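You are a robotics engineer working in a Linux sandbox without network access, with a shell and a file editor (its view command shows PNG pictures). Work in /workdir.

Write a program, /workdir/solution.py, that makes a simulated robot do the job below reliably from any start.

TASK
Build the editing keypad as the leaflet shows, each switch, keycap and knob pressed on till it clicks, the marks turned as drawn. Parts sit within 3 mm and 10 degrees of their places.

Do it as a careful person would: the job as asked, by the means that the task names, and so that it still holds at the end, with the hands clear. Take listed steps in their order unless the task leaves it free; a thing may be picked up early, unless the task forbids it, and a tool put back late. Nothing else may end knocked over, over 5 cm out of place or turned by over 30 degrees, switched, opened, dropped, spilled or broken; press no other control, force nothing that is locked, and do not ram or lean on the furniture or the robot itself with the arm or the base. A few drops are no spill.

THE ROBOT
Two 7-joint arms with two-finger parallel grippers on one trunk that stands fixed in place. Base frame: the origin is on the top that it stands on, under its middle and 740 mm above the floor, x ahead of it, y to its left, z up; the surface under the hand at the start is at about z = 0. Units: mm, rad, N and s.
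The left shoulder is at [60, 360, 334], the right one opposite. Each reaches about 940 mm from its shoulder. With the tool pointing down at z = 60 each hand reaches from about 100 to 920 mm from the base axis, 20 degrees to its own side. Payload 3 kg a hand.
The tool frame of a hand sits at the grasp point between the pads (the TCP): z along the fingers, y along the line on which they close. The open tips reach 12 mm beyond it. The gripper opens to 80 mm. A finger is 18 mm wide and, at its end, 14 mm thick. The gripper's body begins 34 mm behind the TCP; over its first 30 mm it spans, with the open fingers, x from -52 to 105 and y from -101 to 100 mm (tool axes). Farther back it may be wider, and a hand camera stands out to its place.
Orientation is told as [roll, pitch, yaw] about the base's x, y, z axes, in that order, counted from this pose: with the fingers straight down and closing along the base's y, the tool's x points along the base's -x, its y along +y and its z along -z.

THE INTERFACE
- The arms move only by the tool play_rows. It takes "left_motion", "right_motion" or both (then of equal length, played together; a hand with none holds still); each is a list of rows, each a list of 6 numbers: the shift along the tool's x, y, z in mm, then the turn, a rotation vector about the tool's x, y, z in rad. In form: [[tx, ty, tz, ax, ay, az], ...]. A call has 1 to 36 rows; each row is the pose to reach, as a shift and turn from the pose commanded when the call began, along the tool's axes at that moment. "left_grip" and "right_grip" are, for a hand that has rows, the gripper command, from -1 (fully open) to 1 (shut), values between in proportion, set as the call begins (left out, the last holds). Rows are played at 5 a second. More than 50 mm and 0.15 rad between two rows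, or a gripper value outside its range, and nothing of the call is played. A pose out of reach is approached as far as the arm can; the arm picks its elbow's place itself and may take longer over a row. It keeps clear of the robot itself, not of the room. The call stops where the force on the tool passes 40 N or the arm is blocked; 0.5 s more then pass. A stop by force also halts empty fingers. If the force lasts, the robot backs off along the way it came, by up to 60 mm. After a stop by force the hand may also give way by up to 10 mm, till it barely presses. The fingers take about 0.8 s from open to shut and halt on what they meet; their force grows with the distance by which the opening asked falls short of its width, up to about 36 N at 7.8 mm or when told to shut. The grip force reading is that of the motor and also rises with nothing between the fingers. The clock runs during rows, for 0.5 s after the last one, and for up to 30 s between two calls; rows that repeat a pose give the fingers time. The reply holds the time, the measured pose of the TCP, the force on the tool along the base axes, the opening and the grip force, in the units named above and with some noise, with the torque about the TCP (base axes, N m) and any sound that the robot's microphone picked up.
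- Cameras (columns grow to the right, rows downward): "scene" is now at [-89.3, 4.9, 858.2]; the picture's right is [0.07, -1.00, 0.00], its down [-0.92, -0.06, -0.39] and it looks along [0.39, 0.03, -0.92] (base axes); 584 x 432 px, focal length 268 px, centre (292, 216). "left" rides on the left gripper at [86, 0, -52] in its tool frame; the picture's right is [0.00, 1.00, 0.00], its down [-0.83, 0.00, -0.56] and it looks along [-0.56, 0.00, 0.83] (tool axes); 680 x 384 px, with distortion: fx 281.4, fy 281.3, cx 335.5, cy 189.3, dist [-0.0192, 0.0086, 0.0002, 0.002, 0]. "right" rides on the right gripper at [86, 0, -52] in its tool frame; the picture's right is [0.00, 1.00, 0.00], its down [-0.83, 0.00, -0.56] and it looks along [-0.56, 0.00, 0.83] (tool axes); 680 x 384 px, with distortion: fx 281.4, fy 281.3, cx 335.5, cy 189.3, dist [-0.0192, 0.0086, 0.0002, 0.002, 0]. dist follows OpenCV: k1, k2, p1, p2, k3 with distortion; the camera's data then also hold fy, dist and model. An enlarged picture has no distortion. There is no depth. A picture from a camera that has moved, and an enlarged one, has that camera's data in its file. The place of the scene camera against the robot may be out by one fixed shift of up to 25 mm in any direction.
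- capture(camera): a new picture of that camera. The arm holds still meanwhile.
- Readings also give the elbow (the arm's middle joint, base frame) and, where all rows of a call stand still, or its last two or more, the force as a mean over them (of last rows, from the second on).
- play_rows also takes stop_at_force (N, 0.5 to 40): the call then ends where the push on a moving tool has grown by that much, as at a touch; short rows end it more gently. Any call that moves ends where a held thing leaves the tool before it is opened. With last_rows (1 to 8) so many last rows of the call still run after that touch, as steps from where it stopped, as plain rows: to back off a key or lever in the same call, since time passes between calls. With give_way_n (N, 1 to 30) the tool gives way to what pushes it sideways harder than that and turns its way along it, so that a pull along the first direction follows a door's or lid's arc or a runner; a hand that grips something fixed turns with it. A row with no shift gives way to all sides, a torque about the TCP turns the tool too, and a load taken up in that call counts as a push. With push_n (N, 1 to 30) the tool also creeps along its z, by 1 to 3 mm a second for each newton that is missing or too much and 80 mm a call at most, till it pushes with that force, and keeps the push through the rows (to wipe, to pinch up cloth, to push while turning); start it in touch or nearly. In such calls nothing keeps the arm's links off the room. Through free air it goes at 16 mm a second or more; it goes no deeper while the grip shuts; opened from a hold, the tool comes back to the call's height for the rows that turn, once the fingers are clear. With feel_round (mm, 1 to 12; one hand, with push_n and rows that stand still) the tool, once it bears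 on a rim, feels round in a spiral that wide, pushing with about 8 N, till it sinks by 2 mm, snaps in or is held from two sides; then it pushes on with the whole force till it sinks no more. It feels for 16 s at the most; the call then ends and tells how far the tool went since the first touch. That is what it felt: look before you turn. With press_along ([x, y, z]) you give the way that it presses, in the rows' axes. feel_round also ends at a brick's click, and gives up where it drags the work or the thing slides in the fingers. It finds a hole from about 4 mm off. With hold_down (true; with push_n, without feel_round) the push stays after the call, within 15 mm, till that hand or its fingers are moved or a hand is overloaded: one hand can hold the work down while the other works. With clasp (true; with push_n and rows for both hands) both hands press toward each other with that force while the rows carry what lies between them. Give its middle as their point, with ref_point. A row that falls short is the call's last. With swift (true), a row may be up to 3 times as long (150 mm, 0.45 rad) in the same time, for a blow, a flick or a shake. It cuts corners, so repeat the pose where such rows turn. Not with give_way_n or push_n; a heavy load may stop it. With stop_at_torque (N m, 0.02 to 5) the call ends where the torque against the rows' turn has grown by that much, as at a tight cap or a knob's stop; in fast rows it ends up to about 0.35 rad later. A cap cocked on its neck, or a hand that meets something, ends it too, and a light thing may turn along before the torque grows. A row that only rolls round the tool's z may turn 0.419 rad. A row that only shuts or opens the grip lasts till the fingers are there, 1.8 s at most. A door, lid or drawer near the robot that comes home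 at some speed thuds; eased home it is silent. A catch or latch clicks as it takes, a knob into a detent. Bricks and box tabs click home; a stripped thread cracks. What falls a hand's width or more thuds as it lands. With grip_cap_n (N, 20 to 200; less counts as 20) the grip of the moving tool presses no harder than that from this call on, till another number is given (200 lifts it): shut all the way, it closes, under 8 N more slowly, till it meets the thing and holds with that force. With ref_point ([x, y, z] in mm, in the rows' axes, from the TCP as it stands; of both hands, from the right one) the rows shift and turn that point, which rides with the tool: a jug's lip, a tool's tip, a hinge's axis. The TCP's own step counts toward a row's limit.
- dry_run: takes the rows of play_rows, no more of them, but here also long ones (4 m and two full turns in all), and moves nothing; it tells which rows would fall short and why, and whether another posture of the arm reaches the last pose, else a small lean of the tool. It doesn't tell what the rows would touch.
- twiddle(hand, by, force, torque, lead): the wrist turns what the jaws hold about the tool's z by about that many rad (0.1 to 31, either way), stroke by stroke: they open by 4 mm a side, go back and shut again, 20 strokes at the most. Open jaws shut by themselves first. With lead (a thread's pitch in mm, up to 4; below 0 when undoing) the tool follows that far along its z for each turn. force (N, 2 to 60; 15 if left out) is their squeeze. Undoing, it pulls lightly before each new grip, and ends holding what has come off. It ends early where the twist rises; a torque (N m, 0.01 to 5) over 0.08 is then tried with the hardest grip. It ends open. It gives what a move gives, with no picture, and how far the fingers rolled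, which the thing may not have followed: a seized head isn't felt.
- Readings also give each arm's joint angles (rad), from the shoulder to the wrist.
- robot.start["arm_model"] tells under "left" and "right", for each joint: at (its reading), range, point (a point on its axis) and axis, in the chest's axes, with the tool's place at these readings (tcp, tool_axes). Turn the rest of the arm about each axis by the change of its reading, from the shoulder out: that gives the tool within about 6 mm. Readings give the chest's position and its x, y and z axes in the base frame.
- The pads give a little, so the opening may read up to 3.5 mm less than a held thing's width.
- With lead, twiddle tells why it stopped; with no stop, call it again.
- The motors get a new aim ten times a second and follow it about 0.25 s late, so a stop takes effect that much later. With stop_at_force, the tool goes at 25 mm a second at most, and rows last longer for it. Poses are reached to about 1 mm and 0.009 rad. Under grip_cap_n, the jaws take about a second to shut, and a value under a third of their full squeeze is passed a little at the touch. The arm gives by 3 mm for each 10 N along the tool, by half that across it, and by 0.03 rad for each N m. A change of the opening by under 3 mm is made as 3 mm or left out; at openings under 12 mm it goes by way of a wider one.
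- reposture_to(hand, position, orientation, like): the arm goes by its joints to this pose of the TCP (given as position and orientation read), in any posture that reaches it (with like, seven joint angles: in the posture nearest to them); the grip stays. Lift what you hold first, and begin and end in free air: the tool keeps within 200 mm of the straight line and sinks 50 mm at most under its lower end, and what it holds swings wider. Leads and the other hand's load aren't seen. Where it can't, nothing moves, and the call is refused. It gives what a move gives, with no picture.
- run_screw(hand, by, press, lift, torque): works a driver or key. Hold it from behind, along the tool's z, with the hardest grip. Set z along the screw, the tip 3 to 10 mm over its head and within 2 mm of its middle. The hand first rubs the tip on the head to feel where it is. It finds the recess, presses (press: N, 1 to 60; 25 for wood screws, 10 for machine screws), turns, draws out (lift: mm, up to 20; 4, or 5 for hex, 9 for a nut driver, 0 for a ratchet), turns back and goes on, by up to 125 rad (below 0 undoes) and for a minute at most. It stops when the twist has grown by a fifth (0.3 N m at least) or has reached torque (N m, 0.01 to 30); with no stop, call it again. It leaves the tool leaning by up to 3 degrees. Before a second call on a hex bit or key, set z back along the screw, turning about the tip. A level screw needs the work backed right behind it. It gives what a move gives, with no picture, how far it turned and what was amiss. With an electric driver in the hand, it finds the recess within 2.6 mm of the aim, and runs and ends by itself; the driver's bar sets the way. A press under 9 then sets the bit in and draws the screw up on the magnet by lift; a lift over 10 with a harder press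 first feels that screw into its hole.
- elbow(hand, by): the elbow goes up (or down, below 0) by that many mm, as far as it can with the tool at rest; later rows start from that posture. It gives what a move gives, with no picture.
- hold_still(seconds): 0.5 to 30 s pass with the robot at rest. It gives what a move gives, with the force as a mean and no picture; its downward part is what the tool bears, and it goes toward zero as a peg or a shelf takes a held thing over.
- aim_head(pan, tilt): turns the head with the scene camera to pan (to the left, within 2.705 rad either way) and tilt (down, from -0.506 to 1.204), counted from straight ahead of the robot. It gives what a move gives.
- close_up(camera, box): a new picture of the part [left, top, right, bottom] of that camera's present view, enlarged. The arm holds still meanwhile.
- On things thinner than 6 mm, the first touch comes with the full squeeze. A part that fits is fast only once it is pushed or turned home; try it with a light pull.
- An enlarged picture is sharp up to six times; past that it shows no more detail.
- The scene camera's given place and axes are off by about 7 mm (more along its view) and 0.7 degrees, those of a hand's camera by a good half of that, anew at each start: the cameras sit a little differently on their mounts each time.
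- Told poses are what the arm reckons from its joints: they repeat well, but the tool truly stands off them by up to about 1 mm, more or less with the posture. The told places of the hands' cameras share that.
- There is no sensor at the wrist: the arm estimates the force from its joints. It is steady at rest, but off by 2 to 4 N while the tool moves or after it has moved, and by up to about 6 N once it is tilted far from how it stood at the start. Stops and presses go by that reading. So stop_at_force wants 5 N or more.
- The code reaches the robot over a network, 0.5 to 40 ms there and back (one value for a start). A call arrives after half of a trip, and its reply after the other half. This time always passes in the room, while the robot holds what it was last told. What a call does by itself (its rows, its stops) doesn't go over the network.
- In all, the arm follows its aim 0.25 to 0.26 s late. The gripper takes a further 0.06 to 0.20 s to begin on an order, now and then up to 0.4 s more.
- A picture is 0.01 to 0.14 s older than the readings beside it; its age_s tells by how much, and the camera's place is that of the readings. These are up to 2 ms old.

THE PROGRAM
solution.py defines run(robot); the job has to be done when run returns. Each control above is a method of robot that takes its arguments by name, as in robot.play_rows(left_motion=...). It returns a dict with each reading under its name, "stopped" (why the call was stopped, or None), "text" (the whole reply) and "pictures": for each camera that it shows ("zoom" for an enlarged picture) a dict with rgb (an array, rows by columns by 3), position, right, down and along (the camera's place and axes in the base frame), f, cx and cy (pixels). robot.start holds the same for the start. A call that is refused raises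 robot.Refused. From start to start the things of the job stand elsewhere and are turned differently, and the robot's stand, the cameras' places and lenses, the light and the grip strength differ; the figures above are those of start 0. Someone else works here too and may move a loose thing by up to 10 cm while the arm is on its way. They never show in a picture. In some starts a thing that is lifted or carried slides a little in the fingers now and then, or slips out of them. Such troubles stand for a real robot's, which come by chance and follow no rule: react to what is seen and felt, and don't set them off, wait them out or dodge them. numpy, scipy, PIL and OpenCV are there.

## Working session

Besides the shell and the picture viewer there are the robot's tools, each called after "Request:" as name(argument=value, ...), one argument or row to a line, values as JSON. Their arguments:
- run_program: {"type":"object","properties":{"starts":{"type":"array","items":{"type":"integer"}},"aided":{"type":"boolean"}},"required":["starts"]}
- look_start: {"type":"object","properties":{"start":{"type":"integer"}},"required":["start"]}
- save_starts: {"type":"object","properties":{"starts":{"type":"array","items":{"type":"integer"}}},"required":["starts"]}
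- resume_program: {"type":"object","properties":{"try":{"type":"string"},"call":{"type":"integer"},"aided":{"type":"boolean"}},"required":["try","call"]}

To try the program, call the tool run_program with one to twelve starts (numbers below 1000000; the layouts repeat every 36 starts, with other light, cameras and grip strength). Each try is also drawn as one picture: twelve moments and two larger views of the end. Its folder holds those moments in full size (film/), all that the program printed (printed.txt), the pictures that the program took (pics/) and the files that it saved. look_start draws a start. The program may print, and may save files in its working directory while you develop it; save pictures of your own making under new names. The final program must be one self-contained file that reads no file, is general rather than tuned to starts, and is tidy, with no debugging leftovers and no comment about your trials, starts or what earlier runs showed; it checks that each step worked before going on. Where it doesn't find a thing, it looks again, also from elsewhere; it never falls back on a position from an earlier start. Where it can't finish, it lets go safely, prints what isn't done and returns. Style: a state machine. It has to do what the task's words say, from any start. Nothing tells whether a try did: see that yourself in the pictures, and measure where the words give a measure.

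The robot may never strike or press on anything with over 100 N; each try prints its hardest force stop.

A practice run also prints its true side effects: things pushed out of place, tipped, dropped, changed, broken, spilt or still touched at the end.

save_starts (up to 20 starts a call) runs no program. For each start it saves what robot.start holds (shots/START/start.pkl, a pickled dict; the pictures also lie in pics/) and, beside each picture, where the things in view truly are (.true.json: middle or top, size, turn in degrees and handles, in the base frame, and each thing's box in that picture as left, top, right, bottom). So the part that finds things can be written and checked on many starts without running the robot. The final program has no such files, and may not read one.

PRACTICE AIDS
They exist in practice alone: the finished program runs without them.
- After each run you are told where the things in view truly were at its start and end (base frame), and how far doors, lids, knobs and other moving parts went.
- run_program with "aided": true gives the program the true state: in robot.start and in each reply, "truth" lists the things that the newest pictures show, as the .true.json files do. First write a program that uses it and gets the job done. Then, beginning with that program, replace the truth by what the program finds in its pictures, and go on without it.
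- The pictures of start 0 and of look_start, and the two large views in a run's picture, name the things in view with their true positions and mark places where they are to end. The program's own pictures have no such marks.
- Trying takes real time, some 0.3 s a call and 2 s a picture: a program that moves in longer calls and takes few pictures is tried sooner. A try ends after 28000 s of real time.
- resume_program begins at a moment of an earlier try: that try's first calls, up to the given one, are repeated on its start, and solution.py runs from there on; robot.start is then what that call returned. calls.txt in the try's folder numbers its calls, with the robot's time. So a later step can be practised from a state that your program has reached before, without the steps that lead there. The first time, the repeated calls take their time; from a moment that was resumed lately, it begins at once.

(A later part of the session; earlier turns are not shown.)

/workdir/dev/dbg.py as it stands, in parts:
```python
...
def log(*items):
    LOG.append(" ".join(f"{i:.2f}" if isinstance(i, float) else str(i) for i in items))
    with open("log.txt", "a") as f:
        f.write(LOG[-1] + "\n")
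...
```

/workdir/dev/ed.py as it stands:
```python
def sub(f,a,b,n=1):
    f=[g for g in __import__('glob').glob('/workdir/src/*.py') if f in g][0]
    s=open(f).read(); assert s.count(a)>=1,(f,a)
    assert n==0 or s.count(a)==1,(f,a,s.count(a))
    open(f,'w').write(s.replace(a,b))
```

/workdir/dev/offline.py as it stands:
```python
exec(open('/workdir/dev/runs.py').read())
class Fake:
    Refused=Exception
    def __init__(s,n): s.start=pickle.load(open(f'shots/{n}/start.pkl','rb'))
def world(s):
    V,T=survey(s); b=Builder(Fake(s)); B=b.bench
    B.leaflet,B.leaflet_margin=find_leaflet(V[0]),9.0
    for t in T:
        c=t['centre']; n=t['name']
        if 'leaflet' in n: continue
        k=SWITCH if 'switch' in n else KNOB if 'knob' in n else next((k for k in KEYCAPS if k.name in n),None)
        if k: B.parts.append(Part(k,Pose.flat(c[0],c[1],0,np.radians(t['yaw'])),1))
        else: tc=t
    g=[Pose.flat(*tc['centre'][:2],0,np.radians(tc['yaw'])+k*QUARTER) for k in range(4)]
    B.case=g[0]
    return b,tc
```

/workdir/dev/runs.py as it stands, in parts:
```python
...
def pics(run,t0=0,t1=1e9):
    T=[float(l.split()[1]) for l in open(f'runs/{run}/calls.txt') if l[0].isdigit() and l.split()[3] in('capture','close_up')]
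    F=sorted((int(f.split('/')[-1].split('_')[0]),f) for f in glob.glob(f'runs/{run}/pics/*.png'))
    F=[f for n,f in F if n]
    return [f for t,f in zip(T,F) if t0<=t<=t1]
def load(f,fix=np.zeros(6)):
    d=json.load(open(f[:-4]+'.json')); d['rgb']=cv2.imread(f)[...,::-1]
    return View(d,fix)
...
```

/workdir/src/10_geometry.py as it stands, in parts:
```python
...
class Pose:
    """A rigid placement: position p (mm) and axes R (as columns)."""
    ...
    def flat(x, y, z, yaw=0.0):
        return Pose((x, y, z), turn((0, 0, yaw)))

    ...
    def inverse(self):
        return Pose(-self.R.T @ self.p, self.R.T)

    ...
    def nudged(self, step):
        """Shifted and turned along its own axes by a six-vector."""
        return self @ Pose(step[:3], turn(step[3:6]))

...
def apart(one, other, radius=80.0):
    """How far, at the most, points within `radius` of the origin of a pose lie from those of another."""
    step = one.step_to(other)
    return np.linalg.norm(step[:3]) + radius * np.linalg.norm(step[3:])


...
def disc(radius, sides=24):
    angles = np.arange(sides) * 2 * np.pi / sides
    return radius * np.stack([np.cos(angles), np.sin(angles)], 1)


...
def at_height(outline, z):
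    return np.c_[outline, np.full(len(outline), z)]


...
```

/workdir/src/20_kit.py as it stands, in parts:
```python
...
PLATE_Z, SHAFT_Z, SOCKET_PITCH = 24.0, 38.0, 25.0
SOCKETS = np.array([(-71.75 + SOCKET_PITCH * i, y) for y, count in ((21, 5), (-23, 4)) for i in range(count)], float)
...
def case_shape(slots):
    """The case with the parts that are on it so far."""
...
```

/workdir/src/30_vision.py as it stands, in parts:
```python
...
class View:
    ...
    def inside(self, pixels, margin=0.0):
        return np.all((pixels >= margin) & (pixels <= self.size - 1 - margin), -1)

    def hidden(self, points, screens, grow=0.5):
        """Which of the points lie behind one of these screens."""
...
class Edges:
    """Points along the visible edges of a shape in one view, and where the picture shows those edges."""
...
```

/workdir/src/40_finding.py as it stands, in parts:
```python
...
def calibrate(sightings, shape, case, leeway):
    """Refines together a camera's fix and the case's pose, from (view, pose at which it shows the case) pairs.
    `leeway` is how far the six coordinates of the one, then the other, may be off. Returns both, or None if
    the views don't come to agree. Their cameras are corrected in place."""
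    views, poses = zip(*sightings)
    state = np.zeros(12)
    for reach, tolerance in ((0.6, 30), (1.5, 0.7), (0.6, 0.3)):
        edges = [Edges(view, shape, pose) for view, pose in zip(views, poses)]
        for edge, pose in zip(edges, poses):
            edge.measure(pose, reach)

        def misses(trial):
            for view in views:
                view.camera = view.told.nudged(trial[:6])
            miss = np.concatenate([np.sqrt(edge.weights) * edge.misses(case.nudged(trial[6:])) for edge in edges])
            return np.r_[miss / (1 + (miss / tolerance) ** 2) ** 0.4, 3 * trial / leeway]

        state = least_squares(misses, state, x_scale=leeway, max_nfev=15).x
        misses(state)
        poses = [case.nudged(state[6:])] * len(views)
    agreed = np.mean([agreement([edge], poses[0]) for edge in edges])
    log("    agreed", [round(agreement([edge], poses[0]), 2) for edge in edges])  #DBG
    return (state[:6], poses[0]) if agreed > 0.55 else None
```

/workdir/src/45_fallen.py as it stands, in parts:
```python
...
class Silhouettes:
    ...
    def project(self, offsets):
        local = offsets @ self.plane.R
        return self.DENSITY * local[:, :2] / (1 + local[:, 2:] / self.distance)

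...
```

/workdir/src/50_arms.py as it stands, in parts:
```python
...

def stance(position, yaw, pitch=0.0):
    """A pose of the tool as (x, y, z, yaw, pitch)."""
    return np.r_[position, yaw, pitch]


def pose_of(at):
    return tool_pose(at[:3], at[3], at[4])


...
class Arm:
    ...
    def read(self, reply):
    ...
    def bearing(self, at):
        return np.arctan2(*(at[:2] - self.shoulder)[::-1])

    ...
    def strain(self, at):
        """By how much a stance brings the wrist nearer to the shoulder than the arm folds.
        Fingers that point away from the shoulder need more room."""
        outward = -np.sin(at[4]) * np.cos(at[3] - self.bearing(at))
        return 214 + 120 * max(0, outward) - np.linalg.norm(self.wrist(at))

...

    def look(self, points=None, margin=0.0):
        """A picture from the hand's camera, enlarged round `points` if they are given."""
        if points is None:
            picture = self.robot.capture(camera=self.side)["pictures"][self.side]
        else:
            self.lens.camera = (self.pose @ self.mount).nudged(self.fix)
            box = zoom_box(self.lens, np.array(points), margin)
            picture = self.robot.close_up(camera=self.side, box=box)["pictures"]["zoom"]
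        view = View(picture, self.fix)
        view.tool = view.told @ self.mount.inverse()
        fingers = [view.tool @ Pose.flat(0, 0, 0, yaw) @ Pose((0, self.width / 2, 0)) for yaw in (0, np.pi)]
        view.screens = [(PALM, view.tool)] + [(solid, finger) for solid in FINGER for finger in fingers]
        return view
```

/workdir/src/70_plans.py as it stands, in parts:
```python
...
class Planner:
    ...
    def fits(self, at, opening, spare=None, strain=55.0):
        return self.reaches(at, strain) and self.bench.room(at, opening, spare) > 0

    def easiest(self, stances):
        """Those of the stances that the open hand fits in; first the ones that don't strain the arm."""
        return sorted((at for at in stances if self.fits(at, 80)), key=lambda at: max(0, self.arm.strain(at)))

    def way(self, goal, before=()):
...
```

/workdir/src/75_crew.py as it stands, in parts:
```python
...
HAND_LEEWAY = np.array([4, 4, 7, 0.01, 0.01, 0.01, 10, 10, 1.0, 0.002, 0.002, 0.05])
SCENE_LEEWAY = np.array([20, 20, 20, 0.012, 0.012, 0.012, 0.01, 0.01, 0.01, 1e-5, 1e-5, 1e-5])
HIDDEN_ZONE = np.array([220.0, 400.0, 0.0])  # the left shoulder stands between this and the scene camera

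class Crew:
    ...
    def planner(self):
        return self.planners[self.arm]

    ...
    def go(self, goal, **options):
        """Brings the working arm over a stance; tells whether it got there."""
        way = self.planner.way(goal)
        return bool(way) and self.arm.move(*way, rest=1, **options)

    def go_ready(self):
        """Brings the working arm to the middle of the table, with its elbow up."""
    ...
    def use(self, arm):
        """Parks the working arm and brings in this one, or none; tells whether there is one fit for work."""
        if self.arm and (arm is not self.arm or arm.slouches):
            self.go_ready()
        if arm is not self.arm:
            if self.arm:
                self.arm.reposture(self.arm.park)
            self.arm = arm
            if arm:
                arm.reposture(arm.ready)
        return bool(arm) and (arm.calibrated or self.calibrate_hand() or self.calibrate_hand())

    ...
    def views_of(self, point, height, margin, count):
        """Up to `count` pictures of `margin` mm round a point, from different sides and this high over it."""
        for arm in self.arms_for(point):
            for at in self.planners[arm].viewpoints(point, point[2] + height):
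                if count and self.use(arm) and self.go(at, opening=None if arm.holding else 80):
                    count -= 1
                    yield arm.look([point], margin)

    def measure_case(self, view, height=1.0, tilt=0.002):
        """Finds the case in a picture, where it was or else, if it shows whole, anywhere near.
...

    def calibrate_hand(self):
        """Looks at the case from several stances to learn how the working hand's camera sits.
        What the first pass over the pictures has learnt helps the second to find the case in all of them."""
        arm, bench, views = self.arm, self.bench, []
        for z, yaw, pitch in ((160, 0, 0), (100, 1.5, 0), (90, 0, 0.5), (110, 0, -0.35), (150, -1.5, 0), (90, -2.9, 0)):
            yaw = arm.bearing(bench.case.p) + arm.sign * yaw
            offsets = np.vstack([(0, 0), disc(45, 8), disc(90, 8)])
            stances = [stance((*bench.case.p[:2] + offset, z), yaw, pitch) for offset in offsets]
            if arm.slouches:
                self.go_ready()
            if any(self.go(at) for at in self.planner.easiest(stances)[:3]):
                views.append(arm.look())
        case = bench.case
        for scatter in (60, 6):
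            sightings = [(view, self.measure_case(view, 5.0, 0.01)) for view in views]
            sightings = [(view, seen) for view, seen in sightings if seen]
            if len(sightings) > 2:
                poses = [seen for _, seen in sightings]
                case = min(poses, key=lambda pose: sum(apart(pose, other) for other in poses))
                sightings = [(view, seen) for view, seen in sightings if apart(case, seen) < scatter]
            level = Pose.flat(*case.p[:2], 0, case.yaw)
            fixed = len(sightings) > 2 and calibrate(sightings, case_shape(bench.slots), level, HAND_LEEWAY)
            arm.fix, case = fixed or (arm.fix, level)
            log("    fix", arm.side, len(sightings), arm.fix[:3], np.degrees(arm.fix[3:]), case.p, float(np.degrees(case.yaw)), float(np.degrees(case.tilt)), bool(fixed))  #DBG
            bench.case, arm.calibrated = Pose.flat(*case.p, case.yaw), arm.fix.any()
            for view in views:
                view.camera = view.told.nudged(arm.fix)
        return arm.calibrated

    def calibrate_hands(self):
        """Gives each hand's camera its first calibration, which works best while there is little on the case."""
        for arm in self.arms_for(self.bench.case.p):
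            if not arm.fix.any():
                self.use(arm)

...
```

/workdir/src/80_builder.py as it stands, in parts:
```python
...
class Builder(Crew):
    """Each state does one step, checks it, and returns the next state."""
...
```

```bash
cd /workdir && cp -r src /tmp/src_bak_038 && python - <<'EOF'
import sys,re
sys.path.insert(0,'dev')
from ed import sub
s=open('src/75_crew.py').read()
a=s.index('    def calibrate_hand(self):'); b=s.index('    def calibrate_hands(self):')
s=s[:a]+'''    def views_of_case(self, higher, turned):
        """Pictures of the case from the working hand in the calibration stances, changed by this height and yaw."""
        arm, case = self.arm, self.bench.case
        offsets = np.vstack([(0, 0), disc(45, 8), disc(90, 12), disc(135, 12)])
        for z, yaw, pitch in CALIBRATION_STANCES:
            yaw = arm.bearing(case.p) + arm.sign * (yaw + turned)
            stances = [stance((*case.p[:2] + offset, z + higher), yaw, pitch) for offset in offsets]
            if arm.slouches:
                self.go_ready()
            if any(self.go(at, opening=80) for at in self.planner.lookouts(stances, case)[:5]):
                yield arm.look()

    def calibrate_hand(self, higher=0.0, turned=0.0):
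        """Learns from pictures of the case how the working hand's camera sits. What one pass over them has learnt
        helps the next to find the case in more of them."""
        arm, bench, views = self.arm, self.bench, list(self.views_of_case(higher, turned))
        for scatter in (45, 20, 6):
            sightings = [(view, self.measure_case(view, 8.0, 0.01)) for view in views]
            sightings = [(view, seen) for view, seen in sightings if seen]
            poses = [seen for _, seen in sightings]
            case = min(poses, key=lambda pose: sum(apart(pose, other) for other in poses), default=bench.case)
            sightings = [(view, seen) for view, seen in sightings if apart(case, seen) < scatter]
            level = Pose.flat(*case.p[:2], 0, case.yaw)
            fixed = sightings and calibrate(sightings, case_shape(bench.slots), level, HAND_LEEWAY)
            fix, case = fixed or (arm.fix, level)
            log("    fix", arm.side, len(sightings), fix[:3], np.degrees(fix[3:]), case.p, float(np.degrees(case.yaw)), float(np.degrees(case.tilt)), bool(fixed))  #DBG
            bench.case = Pose.flat(*case.p, case.yaw)
            for view in views:
                view.camera = view.told.nudged(fix)
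        if len(sightings) > 2:
            arm.fix = fix
        arm.calibrated = arm.fix.any()
        return arm.calibrated

'''+s[b:]
open('src/75_crew.py','w').write(s)
sub('75_','''HIDDEN_ZONE = ''','''# The height, the yaw from the shoulder's bearing, and the pitch of the tool for each picture of a calibration.
CALIBRATION_STANCES = ((160, 0, 0), (100, 1.5, 0), (90, 0, 0.5), (110, 0, -0.35), (150, -1.5, 0), (90, -2.9, 0))
HIDDEN_ZONE = ''')
sub('75_','self.calibrate_hand() or self.calibrate_hand())','self.calibrate_hand() or self.calibrate_hand(35, -0.3))')
sub('75_','''                if count and self.use(arm) and self.go(at, opening=None if arm.holding else 80):
''','''                if not (count and self.use(arm)):
                    break
                if self.go(at, opening=None if arm.holding else 80):
''')
sub('70_','''    def easiest(self, stances):
        """Those of the stances that the open hand fits in; first the ones that don't strain the arm."""
        return sorted((at for at in stances if self.fits(at, 80)), key=lambda at: max(0, self.arm.strain(at)))
''','''    def lookouts(self, stances, case):
        """Those of the stances that the open hand fits in; first the ones that show the most of the case's sockets
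        and don't strain the arm."""
        def drawback(at):
            return max(0, self.arm.strain(at)) - 5 * self.arm.would_see(case(at_height(SOCKETS, PLATE_Z)), at).sum()

        return sorted((at for at in stances if self.fits(at, 80)), key=drawback)
''')
sub('50_','''    def look(self, points=None, margin=0.0):
''','''    def would_see(self, points, at):
        """Which of the points the camera has well in view when the open hand is in this stance."""
        lens, tool = self.lens, pose_of(at)
        lens.camera = tool @ self.mount
        return lens.inside(lens.project(points), 40) & ~lens.hidden(points, hand_screens(tool, 80), 5)

    def look(self, points=None, margin=0.0):
''')
sub('50_','''        fingers = [view.tool @ Pose.flat(0, 0, 0, yaw) @ Pose((0, self.width / 2, 0)) for yaw in (0, np.pi)]
        view.screens = [(PALM, view.tool)] + [(solid, finger) for solid in FINGER for finger in fingers]
''','''        view.screens = hand_screens(view.tool, self.width)
''')
sub('50_','''def stance(position, yaw, pitch=0.0):
''','''def hand_screens(tool, opening):
    """What blocks the view of a hand's camera, as (solid, pose) pairs."""
    fingers = [tool @ Pose.flat(0, 0, 0, yaw) @ Pose((0, opening / 2, 0)) for yaw in (0, np.pi)]
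    return [(PALM, tool)] + [(solid, finger) for solid in FINGER for finger in fingers]


def stance(position, yaw, pitch=0.0):
''')
sub('40_','''        edges = [Edges(view, shape, pose) for view, pose in zip(views, poses)]
        for edge, pose in zip(edges, poses):
''','''        edges = [Edges(view, shape, pose) for view, pose in zip(views, poses)]
        if not all(len(edge.points) for edge in edges):
            return None
        for edge, pose in zip(edges, poses):
''')
EOF
grep -n "\.measure(\|Edges(" src/*.py
cat > /tmp/a.py <<'EOF'
exec(open('/workdir/dev/offline.py').read())
for s in range(20):
    b,tc=world(s); B=b.bench; B.parts=[]; B.leaflet_margin=45
    out=[]
    for arm in b.arms:
        P=b.planners[arm]; case=B.case; S=case(at_height(SOCKETS,PLATE_Z)); row=[]
        for z,yaw,pitch in CALIBRATION_STANCES:
            yaw=arm.bearing(case.p)+arm.sign*yaw
            old=[stance((*case.p[:2]+o,z),yaw,pitch) for o in np.vstack([(0,0),disc(45,8),disc(90,8)])]
            old=sorted((a for a in old if P.fits(a,80)),key=lambda a:max(0,arm.strain(a)))
            new=P.lookouts([stance((*case.p[:2]+o,z),yaw,pitch) for o in np.vstack([(0,0),disc(45,8),disc(90,12),disc(135,12)])],case)
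            f=lambda L: '  -   ' if not L else '%d/%2d/%3d'%(arm.would_see(S,L[0]).sum(),max(0,arm.strain(L[0])),np.linalg.norm(L[0][:2]-case.p[:2]))
            row.append(f(old)+'>'+f(new))
        print(s,arm.side[0],case.p[:2].round(),' | '.join(row))
EOF
python /tmp/a.py
```

```text
src/30_vision.py:151:        edges = [Edges(view, shape, pose) for view in views]
src/30_vision.py:156:            edge.measure(pose, reach)
src/40_finding.py:220:        edges = [Edges(view, shape, pose) for view, pose in zip(views, poses)]
src/40_finding.py:224:            edge.measure(pose, reach)
src/60_bench.py:98:        edges = Edges(view, shape, case)
src/60_bench.py:99:        edges.measure(case, 0.8)
0 l [335. 165.] 9/ 0/  0>9/ 0/  0 | 9/ 0/  0>9/ 0/  0 | 7/ 0/  0>9/ 0/ 45 | 4/ 0/ 90>5/ 0/135 | 8/ 0/  0>9/ 0/ 45 | 9/ 0/  0>9/ 0/  0
0 r [335. 165.] 9/ 0/  0>9/ 0/  0 | 9/ 0/  0>9/ 0/  0 | 7/ 0/  0>9/ 0/ 45 | 9/ 0/  0>9/ 0/  0 | 9/ 0/  0>9/ 0/  0 | 9/ 0/  0>9/ 0/  0
1 l [169. -67.] 9/ 0/  0>9/ 0/  0 | 9/ 0/  0>9/ 0/  0 | 9/ 0/  0>9/ 0/  0 | 7/ 0/  0>9/ 0/ 45 | 8/ 0/  0>9/ 0/ 45 | 9/ 0/  0>9/ 0/  0
1 r [169. -67.] 9/ 0/  0>9/ 0/  0 | 9/ 0/  0>9/ 0/  0 | 7/ 0/  0>9/ 0/ 45 | 4/ 3/ 90>4/ 3/ 90 | 9/ 0/  0>9/ 0/  0 | 8/ 0/  0>9/ 0/ 45
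2 l [329. 152.] 9/ 0/  0>9/ 0/  0 | 9/ 0/  0>9/ 0/  0 | 7/ 0/  0>9/ 0/ 45 | 3/ 0/ 90>6/ 0/ 90 | 9/ 0/  0>9/ 0/  0 | 9/ 0/  0>9/ 0/  0
2 r [329. 152.] 8/ 0/  0>9/ 0/ 45 | 9/ 0/  0>9/ 0/  0 | 9/ 0/  0>9/ 0/  0 | 6/ 0/  0>9/ 0/ 45 | 9/ 0/  0>9/ 0/  0 | 8/ 0/  0>9/ 0/ 45
3 l [292.  54.] 9/ 0/  0>9/ 0/  0 | 9/ 0/  0>9/ 0/  0 | 7/ 0/  0>9/ 0/ 45 | 9/ 0/ 45>9/ 0/ 45 | 9/ 0/  0>9/ 0/  0 | 9/ 0/  0>9/ 0/  0
3 r [292.  54.] 9/ 0/  0>9/ 0/  0 | 9/ 0/  0>9/ 0/  0 | 7/ 0/  0>9/ 0/ 45 | 9/ 0/  0>9/ 0/  0 | 8/ 0/  0>9/ 0/ 45 | 9/ 0/  0>9/ 0/  0
4 l [299. 189.] 6/ 0/ 45>9/ 0/ 45 | 9/ 0/ 45>9/ 0/ 45 | 9/ 0/  0>9/ 0/  0 | 0/18/ 90>0/ 0/135 | 9/ 0/ 45>9/ 0/ 45 | 9/ 0/ 45>9/ 0/ 45
4 r [299. 189.] 9/ 0/  0>9/ 0/  0 | 9/ 0/  0>9/ 0/  0 | 7/ 0/  0>9/ 0/ 45 | 9/ 0/  0>9/ 0/  0 | 9/ 0/  0>9/ 0/  0 | 9/ 0/  0>9/ 0/  0
5 l [219. -44.] 9/ 0/  0>9/ 0/  0 | 9/ 0/  0>9/ 0/  0 | 7/ 0/  0>9/ 0/ 45 | 9/ 0/  0>9/ 0/  0 | 8/ 0/  0>9/ 0/ 45 | 9/ 0/  0>9/ 0/  0
5 r [219. -44.] 9/ 0/  0>9/ 0/  0 | 9/ 0/  0>9/ 0/  0 | 8/ 0/  0>9/ 0/ 45 | 4/ 0/ 90>9/24/ 45 | 8/ 0/  0>9/ 0/ 45 | 9/ 0/  0>9/ 0/  0
6 l [280. 190.] 6/ 0/ 45>8/ 0/ 90 | 9/ 0/ 45>9/ 0/ 45 | 9/ 0/  0>9/ 0/  0 | 0/33/ 90>0/ 0/135 | 9/ 0/ 45>9/ 0/ 45 | 9/ 0/ 45>9/ 0/ 45
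6 r [280. 190.] 9/ 0/  0>9/ 0/  0 | 9/ 0/  0>9/ 0/  0 | 7/ 0/  0>9/ 0/ 45 | 9/ 0/  0>9/ 0/  0 | 9/ 0/  0>9/ 0/  0 | 9/ 0/  0>9/ 0/  0
7 l [228. 258.] 1/14/ 90>5/12/135 | 6/15/ 90>8/ 0/135 | 8/ 0/  0>9/ 0/ 45 |   -   >  -    | 5/15/ 90>9/ 0/135 | 4/13/ 90>6/ 0/135
7 r [228. 258.] 9/ 0/ 45>9/ 0/ 45 | 9/ 0/ 45>9/ 0/ 45 | 3/ 0/ 45>3/ 0/ 45 | 9/ 0/ 45>9/ 0/ 45 | 9/ 0/  0>9/ 0/  0 | 9/ 0/ 45>9/ 0/ 45
8 l [187. -74.] 9/ 0/  0>9/ 0/  0 | 9/ 0/  0>9/ 0/  0 | 9/ 0/  0>9/ 0/  0 | 8/ 0/  0>9/ 0/ 45 | 9/ 0/  0>9/ 0/  0 | 8/ 0/  0>9/ 0/ 45
8 r [187. -74.] 9/ 0/  0>9/ 0/  0 | 9/ 0/  0>9/ 0/  0 | 8/ 0/  0>9/ 0/ 45 | 0/ 3/ 90>2/ 8/135 | 9/ 0/  0>9/ 0/  0 | 8/ 0/  0>9/ 0/ 45
9 l [291.  54.] 8/ 0/  0>9/ 0/ 45 | 9/ 0/  0>9/ 0/  0 | 9/ 0/  0>9/ 0/  0 | 5/ 0/ 45>6/ 0/ 90 | 9/ 0/  0>9/ 0/  0 | 9/ 0/  0>9/ 0/  0
9 r [291.  54.] 9/ 0/  0>9/ 0/  0 | 9/ 0/  0>9/ 0/  0 | 7/ 0/  0>9/ 0/ 45 | 9/ 0/  0>9/ 0/  0 | 9/ 0/  0>9/ 0/  0 | 9/ 0/  0>9/ 0/  0
10 l [280.  90.] 8/ 0/  0>9/ 0/ 45 | 9/ 0/  0>9/ 0/  0 | 9/ 0/  0>9/ 0/  0 | 2/ 0/ 90>4/ 2/135 | 9/ 0/  0>9/ 0/  0 | 9/ 0/  0>9/ 0/  0
10 r [280.  90.] 9/ 0/  0>9/ 0/  0 | 9/ 0/  0>9/ 0/  0 | 7/ 0/  0>9/ 0/ 45 | 9/ 0/  0>9/ 0/  0 | 9/ 0/  0>9/ 0/  0 | 9/ 0/  0>9/ 0/  0
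11 l [188. -76.] 9/ 0/  0>9/ 0/  0 | 9/ 0/  0>9/ 0/  0 | 7/ 0/  0>9/ 0/ 45 | 9/ 0/  0>9/ 0/  0 | 9/ 0/  0>9/ 0/  0 | 9/ 0/  0>9/ 0/  0
11 r [188. -76.] 8/ 0/  0>9/ 0/ 90 | 9/ 0/  0>9/ 0/  0 | 9/ 0/  0>9/ 0/  0 | 0/ 4/ 90>0/ 0/135 | 9/ 0/  0>9/ 0/  0 | 8/ 0/  0>9/ 0/ 45
12 l [139. 194.] 1/28/ 89>0/ 0/135 | 9/29/ 89>5/ 0/135 | 9/ 0/ 45>9/ 0/ 45 |   -   >  -    | 9/30/ 89>9/ 0/135 | 9/27/ 89>6/ 0/135
12 r [139. 194.] 9/ 0/ 45>9/ 0/ 45 | 9/ 0/ 45>9/ 0/ 45 | 5/ 0/ 90>6/ 0/135 | 9/ 0/  0>9/ 0/  0 | 9/ 0/ 45>9/ 0/ 45 | 9/ 0/ 45>9/ 0/ 45
13 l [216. 152.] 4/ 0/ 45>6/ 0/135 | 9/ 0/ 45>9/ 0/ 45 | 9/ 0/  0>9/ 0/  0 | 0/50/ 90>0/ 7/135 | 9/ 0/ 45>9/ 0/ 45 | 8/ 0/ 45>8/ 0/ 45
13 r [216. 152.] 9/ 0/  0>9/ 0/  0 | 9/ 0/  0>9/ 0/  0 | 7/ 0/  0>9/ 0/ 45 | 9/ 0/  0>9/ 0/  0 | 9/ 0/  0>9/ 0/  0 | 9/ 0/  0>9/ 0/  0
14 l [340. 118.] 9/ 0/  0>9/ 0/  0 | 9/ 0/  0>9/ 0/  0 | 7/ 0/  0>9/ 0/ 90 | 8/ 0/ 45>9/ 2/ 90 | 8/ 0/  0>9/ 0/ 45 | 9/ 0/  0>9/ 0/  0
14 r [340. 118.] 9/ 0/  0>9/ 0/  0 | 9/ 0/  0>9/ 0/  0 | 7/ 0/  0>9/ 0/ 90 | 9/ 0/  0>9/ 0/  0 | 9/ 0/  0>9/ 0/  0 | 9/ 0/  0>9/ 0/  0
15 l [302.  64.] 9/ 0/  0>9/ 0/  0 | 9/ 0/  0>9/ 0/  0 | 9/ 0/  0>9/ 0/  0 | 5/ 0/ 45>7/ 0/ 90 | 8/ 0/  0>9/ 0/ 45 | 9/ 0/  0>9/ 0/  0
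15 r [302.  64.] 9/ 0/  0>9/ 0/  0 | 9/ 0/  0>9/ 0/  0 | 7/ 0/  0>9/ 0/ 45 | 9/ 0/  0>9/ 0/  0 | 9/ 0/  0>9/ 0/  0 | 9/ 0/  0>9/ 0/  0
16 l [239.   6.] 9/ 0/  0>9/ 0/  0 | 8/ 0/  0>9/ 0/ 45 | 9/ 0/  0>9/ 0/  0 | 6/ 0/ 45>9/ 4/  0 | 9/ 0/  0>9/ 0/  0 | 9/ 0/  0>9/ 0/  0
16 r [239.   6.] 9/ 0/  0>9/ 0/  0 | 8/ 0/  0>9/ 0/ 45 | 9/ 0/  0>9/ 0/  0 | 8/ 0/  0>8/ 0/  0 | 9/ 0/  0>9/ 0/  0 | 8/ 0/  0>9/ 0/ 45
17 l [225. 112.] 6/ 0/ 45>8/ 0/ 45 | 9/ 0/ 45>9/ 0/ 45 | 9/ 0/  0>9/ 0/  0 | 0/14/ 90>0/ 0/135 | 9/ 0/ 45>9/ 0/ 45 | 9/ 0/ 45>9/ 0/ 45
17 r [225. 112.] 9/ 0/  0>9/ 0/  0 | 9/ 0/  0>9/ 0/  0 | 7/ 0/  0>9/ 0/ 45 | 9/ 0/  0>9/ 0/  0 | 9/ 0/  0>9/ 0/  0 | 9/ 0/  0>9/ 0/  0
18 l [152. 163.] 1/ 0/ 90>3/ 0/135 | 8/ 0/ 90>8/ 0/ 90 | 8/ 0/  0>9/ 0/ 45 |   -   >0/47/135 | 8/ 0/ 90>9/ 0/ 90 | 7/ 0/ 90>9/ 0/ 90
18 r [152. 163.] 9/ 0/  0>9/ 0/  0 | 8/ 0/  0>9/ 0/ 45 | 8/ 0/ 45>9/ 0/ 90 | 9/ 0/  0>9/ 0/  0 | 9/ 0/  0>9/ 0/  0 | 9/ 0/  0>9/ 0/  0
19 l [284. 177.] 5/ 0/ 45>9/ 0/135 | 9/ 0/ 45>9/ 0/ 45 | 9/ 0/  0>9/ 0/  0 | 0/22/ 90>0/ 0/135 | 9/ 0/ 45>9/ 0/ 45 | 9/ 0/ 45>9/ 0/ 45
19 r [284. 177.] 9/ 0/  0>9/ 0/  0 | 9/ 0/  0>9/ 0/  0 | 8/ 0/  0>9/ 0/ 45 | 9/ 0/  0>9/ 0/  0 | 9/ 0/  0>9/ 0/  0 | 9/ 0/  0>9/ 0/  0
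```

```bash
cd /workdir && python - <<'EOF'
import sys,re
sys.path.insert(0,'dev')
from ed import sub
sub('70_','''        """Those of the stances that the open hand fits in; first the ones that show the most of the case's sockets
        and don't strain the arm."""
        def drawback(at):
            return max(0, self.arm.strain(at)) - 5 * self.arm.would_see(case(at_height(SOCKETS, PLATE_Z)), at).sum()

        return sorted((at for at in stances if self.fits(at, 80)), key=drawback)
''','''        """Those of the stances that the open hand fits in and that show the case; first the ones that show
        the most of its sockets and don't strain the arm."""
        def shown(at):
            return self.arm.would_see(case(at_height(SOCKETS, PLATE_Z)), at).sum()

        return sorted((at for at in stances if shown(at) > 3 and self.fits(at, 80)),
                      key=lambda at: max(0, self.arm.strain(at)) - 5 * shown(at))
''')
EOF
cat > dev/t_calib.py <<'EOF'
import os
os.environ['OMP_NUM_THREADS']='1';os.environ['OPENBLAS_NUM_THREADS']='1'
exec(open('/workdir/dev/offline.py').read())
import time
cv2.setNumThreads(1)
def one(arg):
    run,side,seed=arg
    L=[l for l in open(f'runs/{run}/log.txt') if l.split()[:2]==['fix',side] and 'True' in l]
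    if not L: return None
    n=[float(v) for v in re.findall(r'-?\d+\.?\d*',L[min(1,len(L)-1)])]
    true=np.r_[n[1:4],np.radians(n[4:7])]; case=Pose.flat(*n[7:9],0,np.radians(n[10]))
    P=[f for f in pics(run,0,200) if f.endswith(side+'.png')][:5 if seed%2 else 6]
    b=Builder(Fake(0)); arm=b.arms[side=='right']; b.arm=arm
    rng=np.random.default_rng(seed+sum(map(ord,run+side)))
    d=rng.normal(size=6)*[4,4,9,.008,.008,.008]
    views=[]
    for f in P:
        v=load(f,true); tool=v.told@arm.mount.inverse(); v.screens=hand_screens(tool,80); v.true=v.camera
        v.told=v.camera@Pose().nudged(d).inverse(); v.camera=v.told; views.append(v)
    b.bench.case=Pose.flat(*case.p+np.r_[rng.normal(size=2)*14,0],case.yaw+rng.normal()*0.02)
    b.views_of_case=lambda *a: iter(views)
    G=[]
    globals()['log']=lambda *a: G.append(a[2]) if 'fix' in a[0] else None
    t=time.process_time(); ok=b.calibrate_hand()
    e=arm.fix-d
    return run,side,d[:3].round(1),G,bool(ok),np.linalg.norm(e[:3]).round(2),np.degrees(np.linalg.norm(e[3:])).round(2),round(time.process_time()-t,1)
if __name__=='__main__':
    from multiprocessing import Pool
    args=[(os.path.basename(r),s,k) for r in sorted(glob.glob('runs/03[78]_*')) for s in('left','right') for k in range(2)]
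    R=[r for r in Pool(os.cpu_count()).map(one,args,1) if r]
    print(len(R),sum(r[4] for r in R),np.mean([r[-1] for r in R]))
    for r in R:
        if not r[4] or r[5]>0.6 or r[3][0]<3: print(r)
EOF
nproc; time python dev/t_calib.py
```

```text
2
90 83 3.3400000000000003
('037_start216', 'right', array([ 1.7,  3.3, 17.7]), [4, 6, 6], True, np.float64(0.93), np.float64(0.43), 3.7)
('037_start217', 'left', array([ 1.2, -7. , 16.4]), [1, 6, 6], True, np.float64(0.34), np.float64(0.23), 4.6)
('037_start217', 'left', array([ 1.9, -0.8, 13.9]), [4, 5, 5], True, np.float64(0.73), np.float64(0.32), 3.5)
('037_start219', 'left', array([ 3.1, -4.4,  2. ]), [4, 4, 4], True, np.float64(0.68), np.float64(0.16), 5.1)
('037_start219', 'left', array([ 2.1, -0.4, 19.1]), [2, 2, 2], False, np.float64(19.26), np.float64(0.77), 5.4)
('037_start220', 'left', array([ 5.7, -1.8,  4.2]), [1, 1, 1], False, np.float64(7.36), np.float64(1.15), 8.0)
('037_start220', 'left', array([-4.7, -0.5, -3. ]), [1, 2, 2], False, np.float64(5.63), np.float64(0.76), 5.2)
('037_start220', 'right', array([ 3.3, -4.1,  3.2]), [5, 5, 5], True, np.float64(0.72), np.float64(0.18), 2.0)
('037_start223', 'left', array([ 3.8,  2. , -5.8]), [2, 4, 4], True, np.float64(0.36), np.float64(0.11), 2.4)
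('037_start224', 'left', array([ 0.3, -4.5,  9.4]), [5, 5, 5], True, np.float64(0.87), np.float64(0.27), 2.1)
('037_start224', 'right', array([ 1.7,  3.3, 17.7]), [2, 4, 4], True, np.float64(1.85), np.float64(0.69), 4.4)
('037_start225', 'left', array([ 1.2, -7. , 16.4]), [1, 5, 5], True, np.float64(0.51), np.float64(0.23), 3.5)
('037_start225', 'right', array([ 1.7,  3.3, 17.7]), [3, 6, 6], True, np.float64(0.76), np.float64(0.31), 4.2)
('037_start227', 'left', array([ 1.9, -0.8, 13.9]), [4, 6, 6], True, np.float64(0.69), np.float64(0.29), 4.0)
('037_start227', 'right', array([  1.9,   0.2, -11.6]), [3, 5, 5], True, np.float64(1.35), np.float64(0.56), 4.9)
('037_start227', 'right', array([-5.5,  1.8,  0.6]), [4, 4, 4], True, np.float64(1.27), np.float64(0.36), 3.6)
('037_start235', 'left', array([ 1.2, -7. , 16.4]), [0, 0, 0], False, np.float64(17.92), np.float64(0.85), 8.5)
('037_start235', 'left', array([ 1.9, -0.8, 13.9]), [2, 5, 5], True, np.float64(0.91), np.float64(0.28), 3.4)
('037_start235', 'right', array([  1.9,   0.2, -11.6]), [4, 5, 5], True, np.float64(1.03), np.float64(0.39), 3.0)
('038_start219', 'left', array([ 2.1, -0.4, 19.1]), [1, 5, 6], True, np.float64(0.18), np.float64(0.05), 5.0)
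('038_start219', 'right', array([ 4.4, -0.2,  8.4]), [4, 5, 5], True, np.float64(0.64), np.float64(0.25), 2.7)
('038_start227', 'left', array([ 3.1, -4.4,  2. ]), [6, 6, 6], True, np.float64(0.9), np.float64(0.36), 2.4)
('038_start227', 'left', array([ 2.1, -0.4, 19.1]), [2, 5, 5], True, np.float64(0.55), np.float64(0.27), 3.5)
('038_start252', 'left', array([ 1.2, -7. , 16.4]), [0, 0, 0], False, np.float64(17.92), np.float64(0.85), 8.1)
('038_start252', 'left', array([ 1.9, -0.8, 13.9]), [3, 5, 5], True, np.float64(0.75), np.float64(0.19), 3.6)
('038_start252', 'right', array([  1.9,   0.2, -11.6]), [2, 4, 5], True, np.float64(0.53), np.float64(0.2), 3.9)
('038_start254', 'left', array([ 2.1, -0.4, 19.1]), [2, 5, 5], True, np.float64(0.4), np.float64(0.12), 3.6)
('038_start254', 'right', array([-5.5,  1.8,  0.6]), [5, 5, 5], True, np.float64(0.79), np.float64(0.2), 2.4)
('038_start256', 'left', array([-2.1,  8.7, -8.7]), [3, 5, 5], True, np.float64(0.63), np.float64(0.18), 2.6)
('038_start257', 'left', array([-2.1,  8.7, -8.7]), [5, 6, 6], True, np.float64(1.06), np.float64(0.27), 3.0)
('038_start259', 'right', array([  0.3,  -0.3, -10.5]), [0, 0, 0], False, np.float64(10.48), np.float64(0.49), 0.0)
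('038_start259', 'right', array([ 3.2,  4. , -2.8]), [0, 0, 0], False, np.float64(5.81), np.float64(0.53), 0.0)
('038_start262', 'left', array([ 1.9, -0.8, 13.9]), [2, 5, 5], True, np.float64(0.59), np.float64(0.26), 3.6)
('038_start269', 'right', array([  3.6,   3.3, -13. ]), [3, 5, 5], True, np.float64(0.7), np.float64(0.21), 4.0)
real	2m41.517s
user	5m6.403s
sys	0m1.934s
```

```bash
cd /workdir && python dev/brief.py 'runs/038_start252*' | tail -8 | cut -c1-700; python dev/brief.py 'runs/038_start256*' | tail -14 | cut -c1-700; grep -n "stuck" runs/038_start25[26]/log.txt | head
```

```text
1547 r knob(339,31)>k1 z-0.5 w21.1 h0.6,0.0/0.9 T0.5 C0.6 C1.3 P4.7 C4.6 P4.6 h0.8,0.4/0.2 <ASIDE>
1599 r case(259,147)>Non <slide>
1603 r case(269,150,-0.3)>Non <slide> z0.1 w49.4
1625 x16 r knob(299,-9)>k1 z-0.2 w21.0 h0.2,-0.1/0.9 T-0.2 C0.1 C0.3 C1.4 <!!> P4.5 h0.1,0.1/0.1 <ASIDE>
1696 r knob(261,-48)>k1 z0.0 w21.1 h0.6,0.2/1.0 T-0.6 C-0.6 C-0.4 C0.6 h-0.3,-1.0/1.0 T-0.5 C-0.0 C0.3 C1.2 P3.6 h-2.3,-1.8/1.0 T1.4 P1.4 C1.6 P1.6 C1.4 P1.4 C1.4 <!!> P1.4 h1.0,-0.8/0.9 <ASIDE>
1807 x4 r knob(295,-1)>k2 z0.0 w21.0 h0.4,-0.0/1.0 T-0.2 C-0.1 C0.2 C0.9 h-0.6,-0.9/1.0 T-0.2 C0.1 C0.1 C0.1 h0.4,-0.4/1.0 T-0.4 C-0.4 C-0.1 C0.2 h-0.0,-0.4/1.0 <ASIDE>
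1900 r knob(350,-9)>k2 z-0.1 w21.1 h0.9,-0.0/1.0 T-0.4 C-0.3 C0.3 C0.9 h0.0,-0.9/0.9 T0.2 C0.3 C1.0 C1.5 P3.9 h-1.8,-1.5/0.9 T1.9 P1.9 C1.9 P1.9 C1.9 P2.0 C1.8 P1.7 h1.1,-1.0/0.9 <ASIDE>
1999 r knob(314,-50)>k1 z0.2 w21.0 h0.8,0.1/1.0 T-0.4 C-0.4 C0.1 C1.1 <!!> P4.4 h-0.3,-0.2/0.0 <ASIDE> <finish> end 2049.60
753 x9 l swit(159,270,0.8)>Non z-0.2 w14.8
813 l swit(435,-91)>s9 z0.1 w14.4 h0.6,-0.2/1.0 T0.5 C0.6 C3.5 H-0.5* a0.9/0.8
844 l blac(370,-104)>bla z-0.1 w17.1 h0.2,-0.2/1.0 T1.8 P4.7* a0.2/1.0
865 l whit(156,-20)>whi z-0.1 w17.1 h1.0,-0.5/1.0 T2.4 P5.7* a0.9/1.0
890 x3 l yell(441,288)>yel z0.5 w17.1 h0.0,-0.3/1.0 T2.4 P4.2* a0.1/1.0
912 l blue(455,61)>blu z-0.3 w17.3 h-0.3,-0.1/1.0 T2.3 P5.1* a0.7/1.0
933 l red(249,-61)>red z1.2 w17.1 h-0.1,-0.5/1.0 T2.2 P5.9* a0.6/1.0
956 x3 l oran(367,-28)>ora z0.4 w17.3 h-0.0,-0.5/1.0 T2.1 P5.3* a0.6/1.0
980 x3 l pink(299,-32)>pin z-0.1 w17.1 h0.7,-0.3/1.0 T2.5 P4.9* a0.6/1.0
1009 x22 r purp(267,42)>Non z0.1 w17.1
1061 r purp(270,-20)>pur z-0.3 w17.1 <FORCED> <DROP> <search> S S E[pu z23.1 t5 0.95;pu z23.1 t5 0.95]
1094 x10 r purp(348,78)>Non z0.2 w17.1
1121 r purp(300,-30)>pur z0.0 w17.3 h-0.7,-0.1/1.0 T2.7 P5.0* a0.7/1.0
1143 r gree(421,-29)>gre z0.3 w17.1 <FORCED> <DROP> <search> S S E[gr z-1.0 t175 0.93] <survey> <search> S S E[gr z-0.4 t179 0.9;kn z-7.4 t87 0.56] <survey> <search> S S E[gr z-0.1 t179 0.9;kn z-5.6 t93 0.51] <survey> <search> S S E[gr z-0.5 t178 0.91;kn z-5.4 t88 0.54] <finish> end 1306.40
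runs/038_start256/log.txt:344:    stuck switch [159.12 296.62   7.85] 12
runs/038_start256/log.txt:357:    stuck switch [159.12 296.62   7.85] 12
runs/038_start256/log.txt:369:    stuck switch [159.12 296.62   7.85] 12
runs/038_start256/log.txt:702:    stuck green keycap [485.99  82.41   4.7 ] 0
runs/038_start256/log.txt:718:    stuck green keycap [485.51  83.11   4.87] 0
runs/038_start256/log.txt:736:    stuck green keycap [485.75  83.16   5.1 ] 0
runs/038_start256/log.txt:754:    stuck green keycap [485.67  83.1    4.88] 0
```

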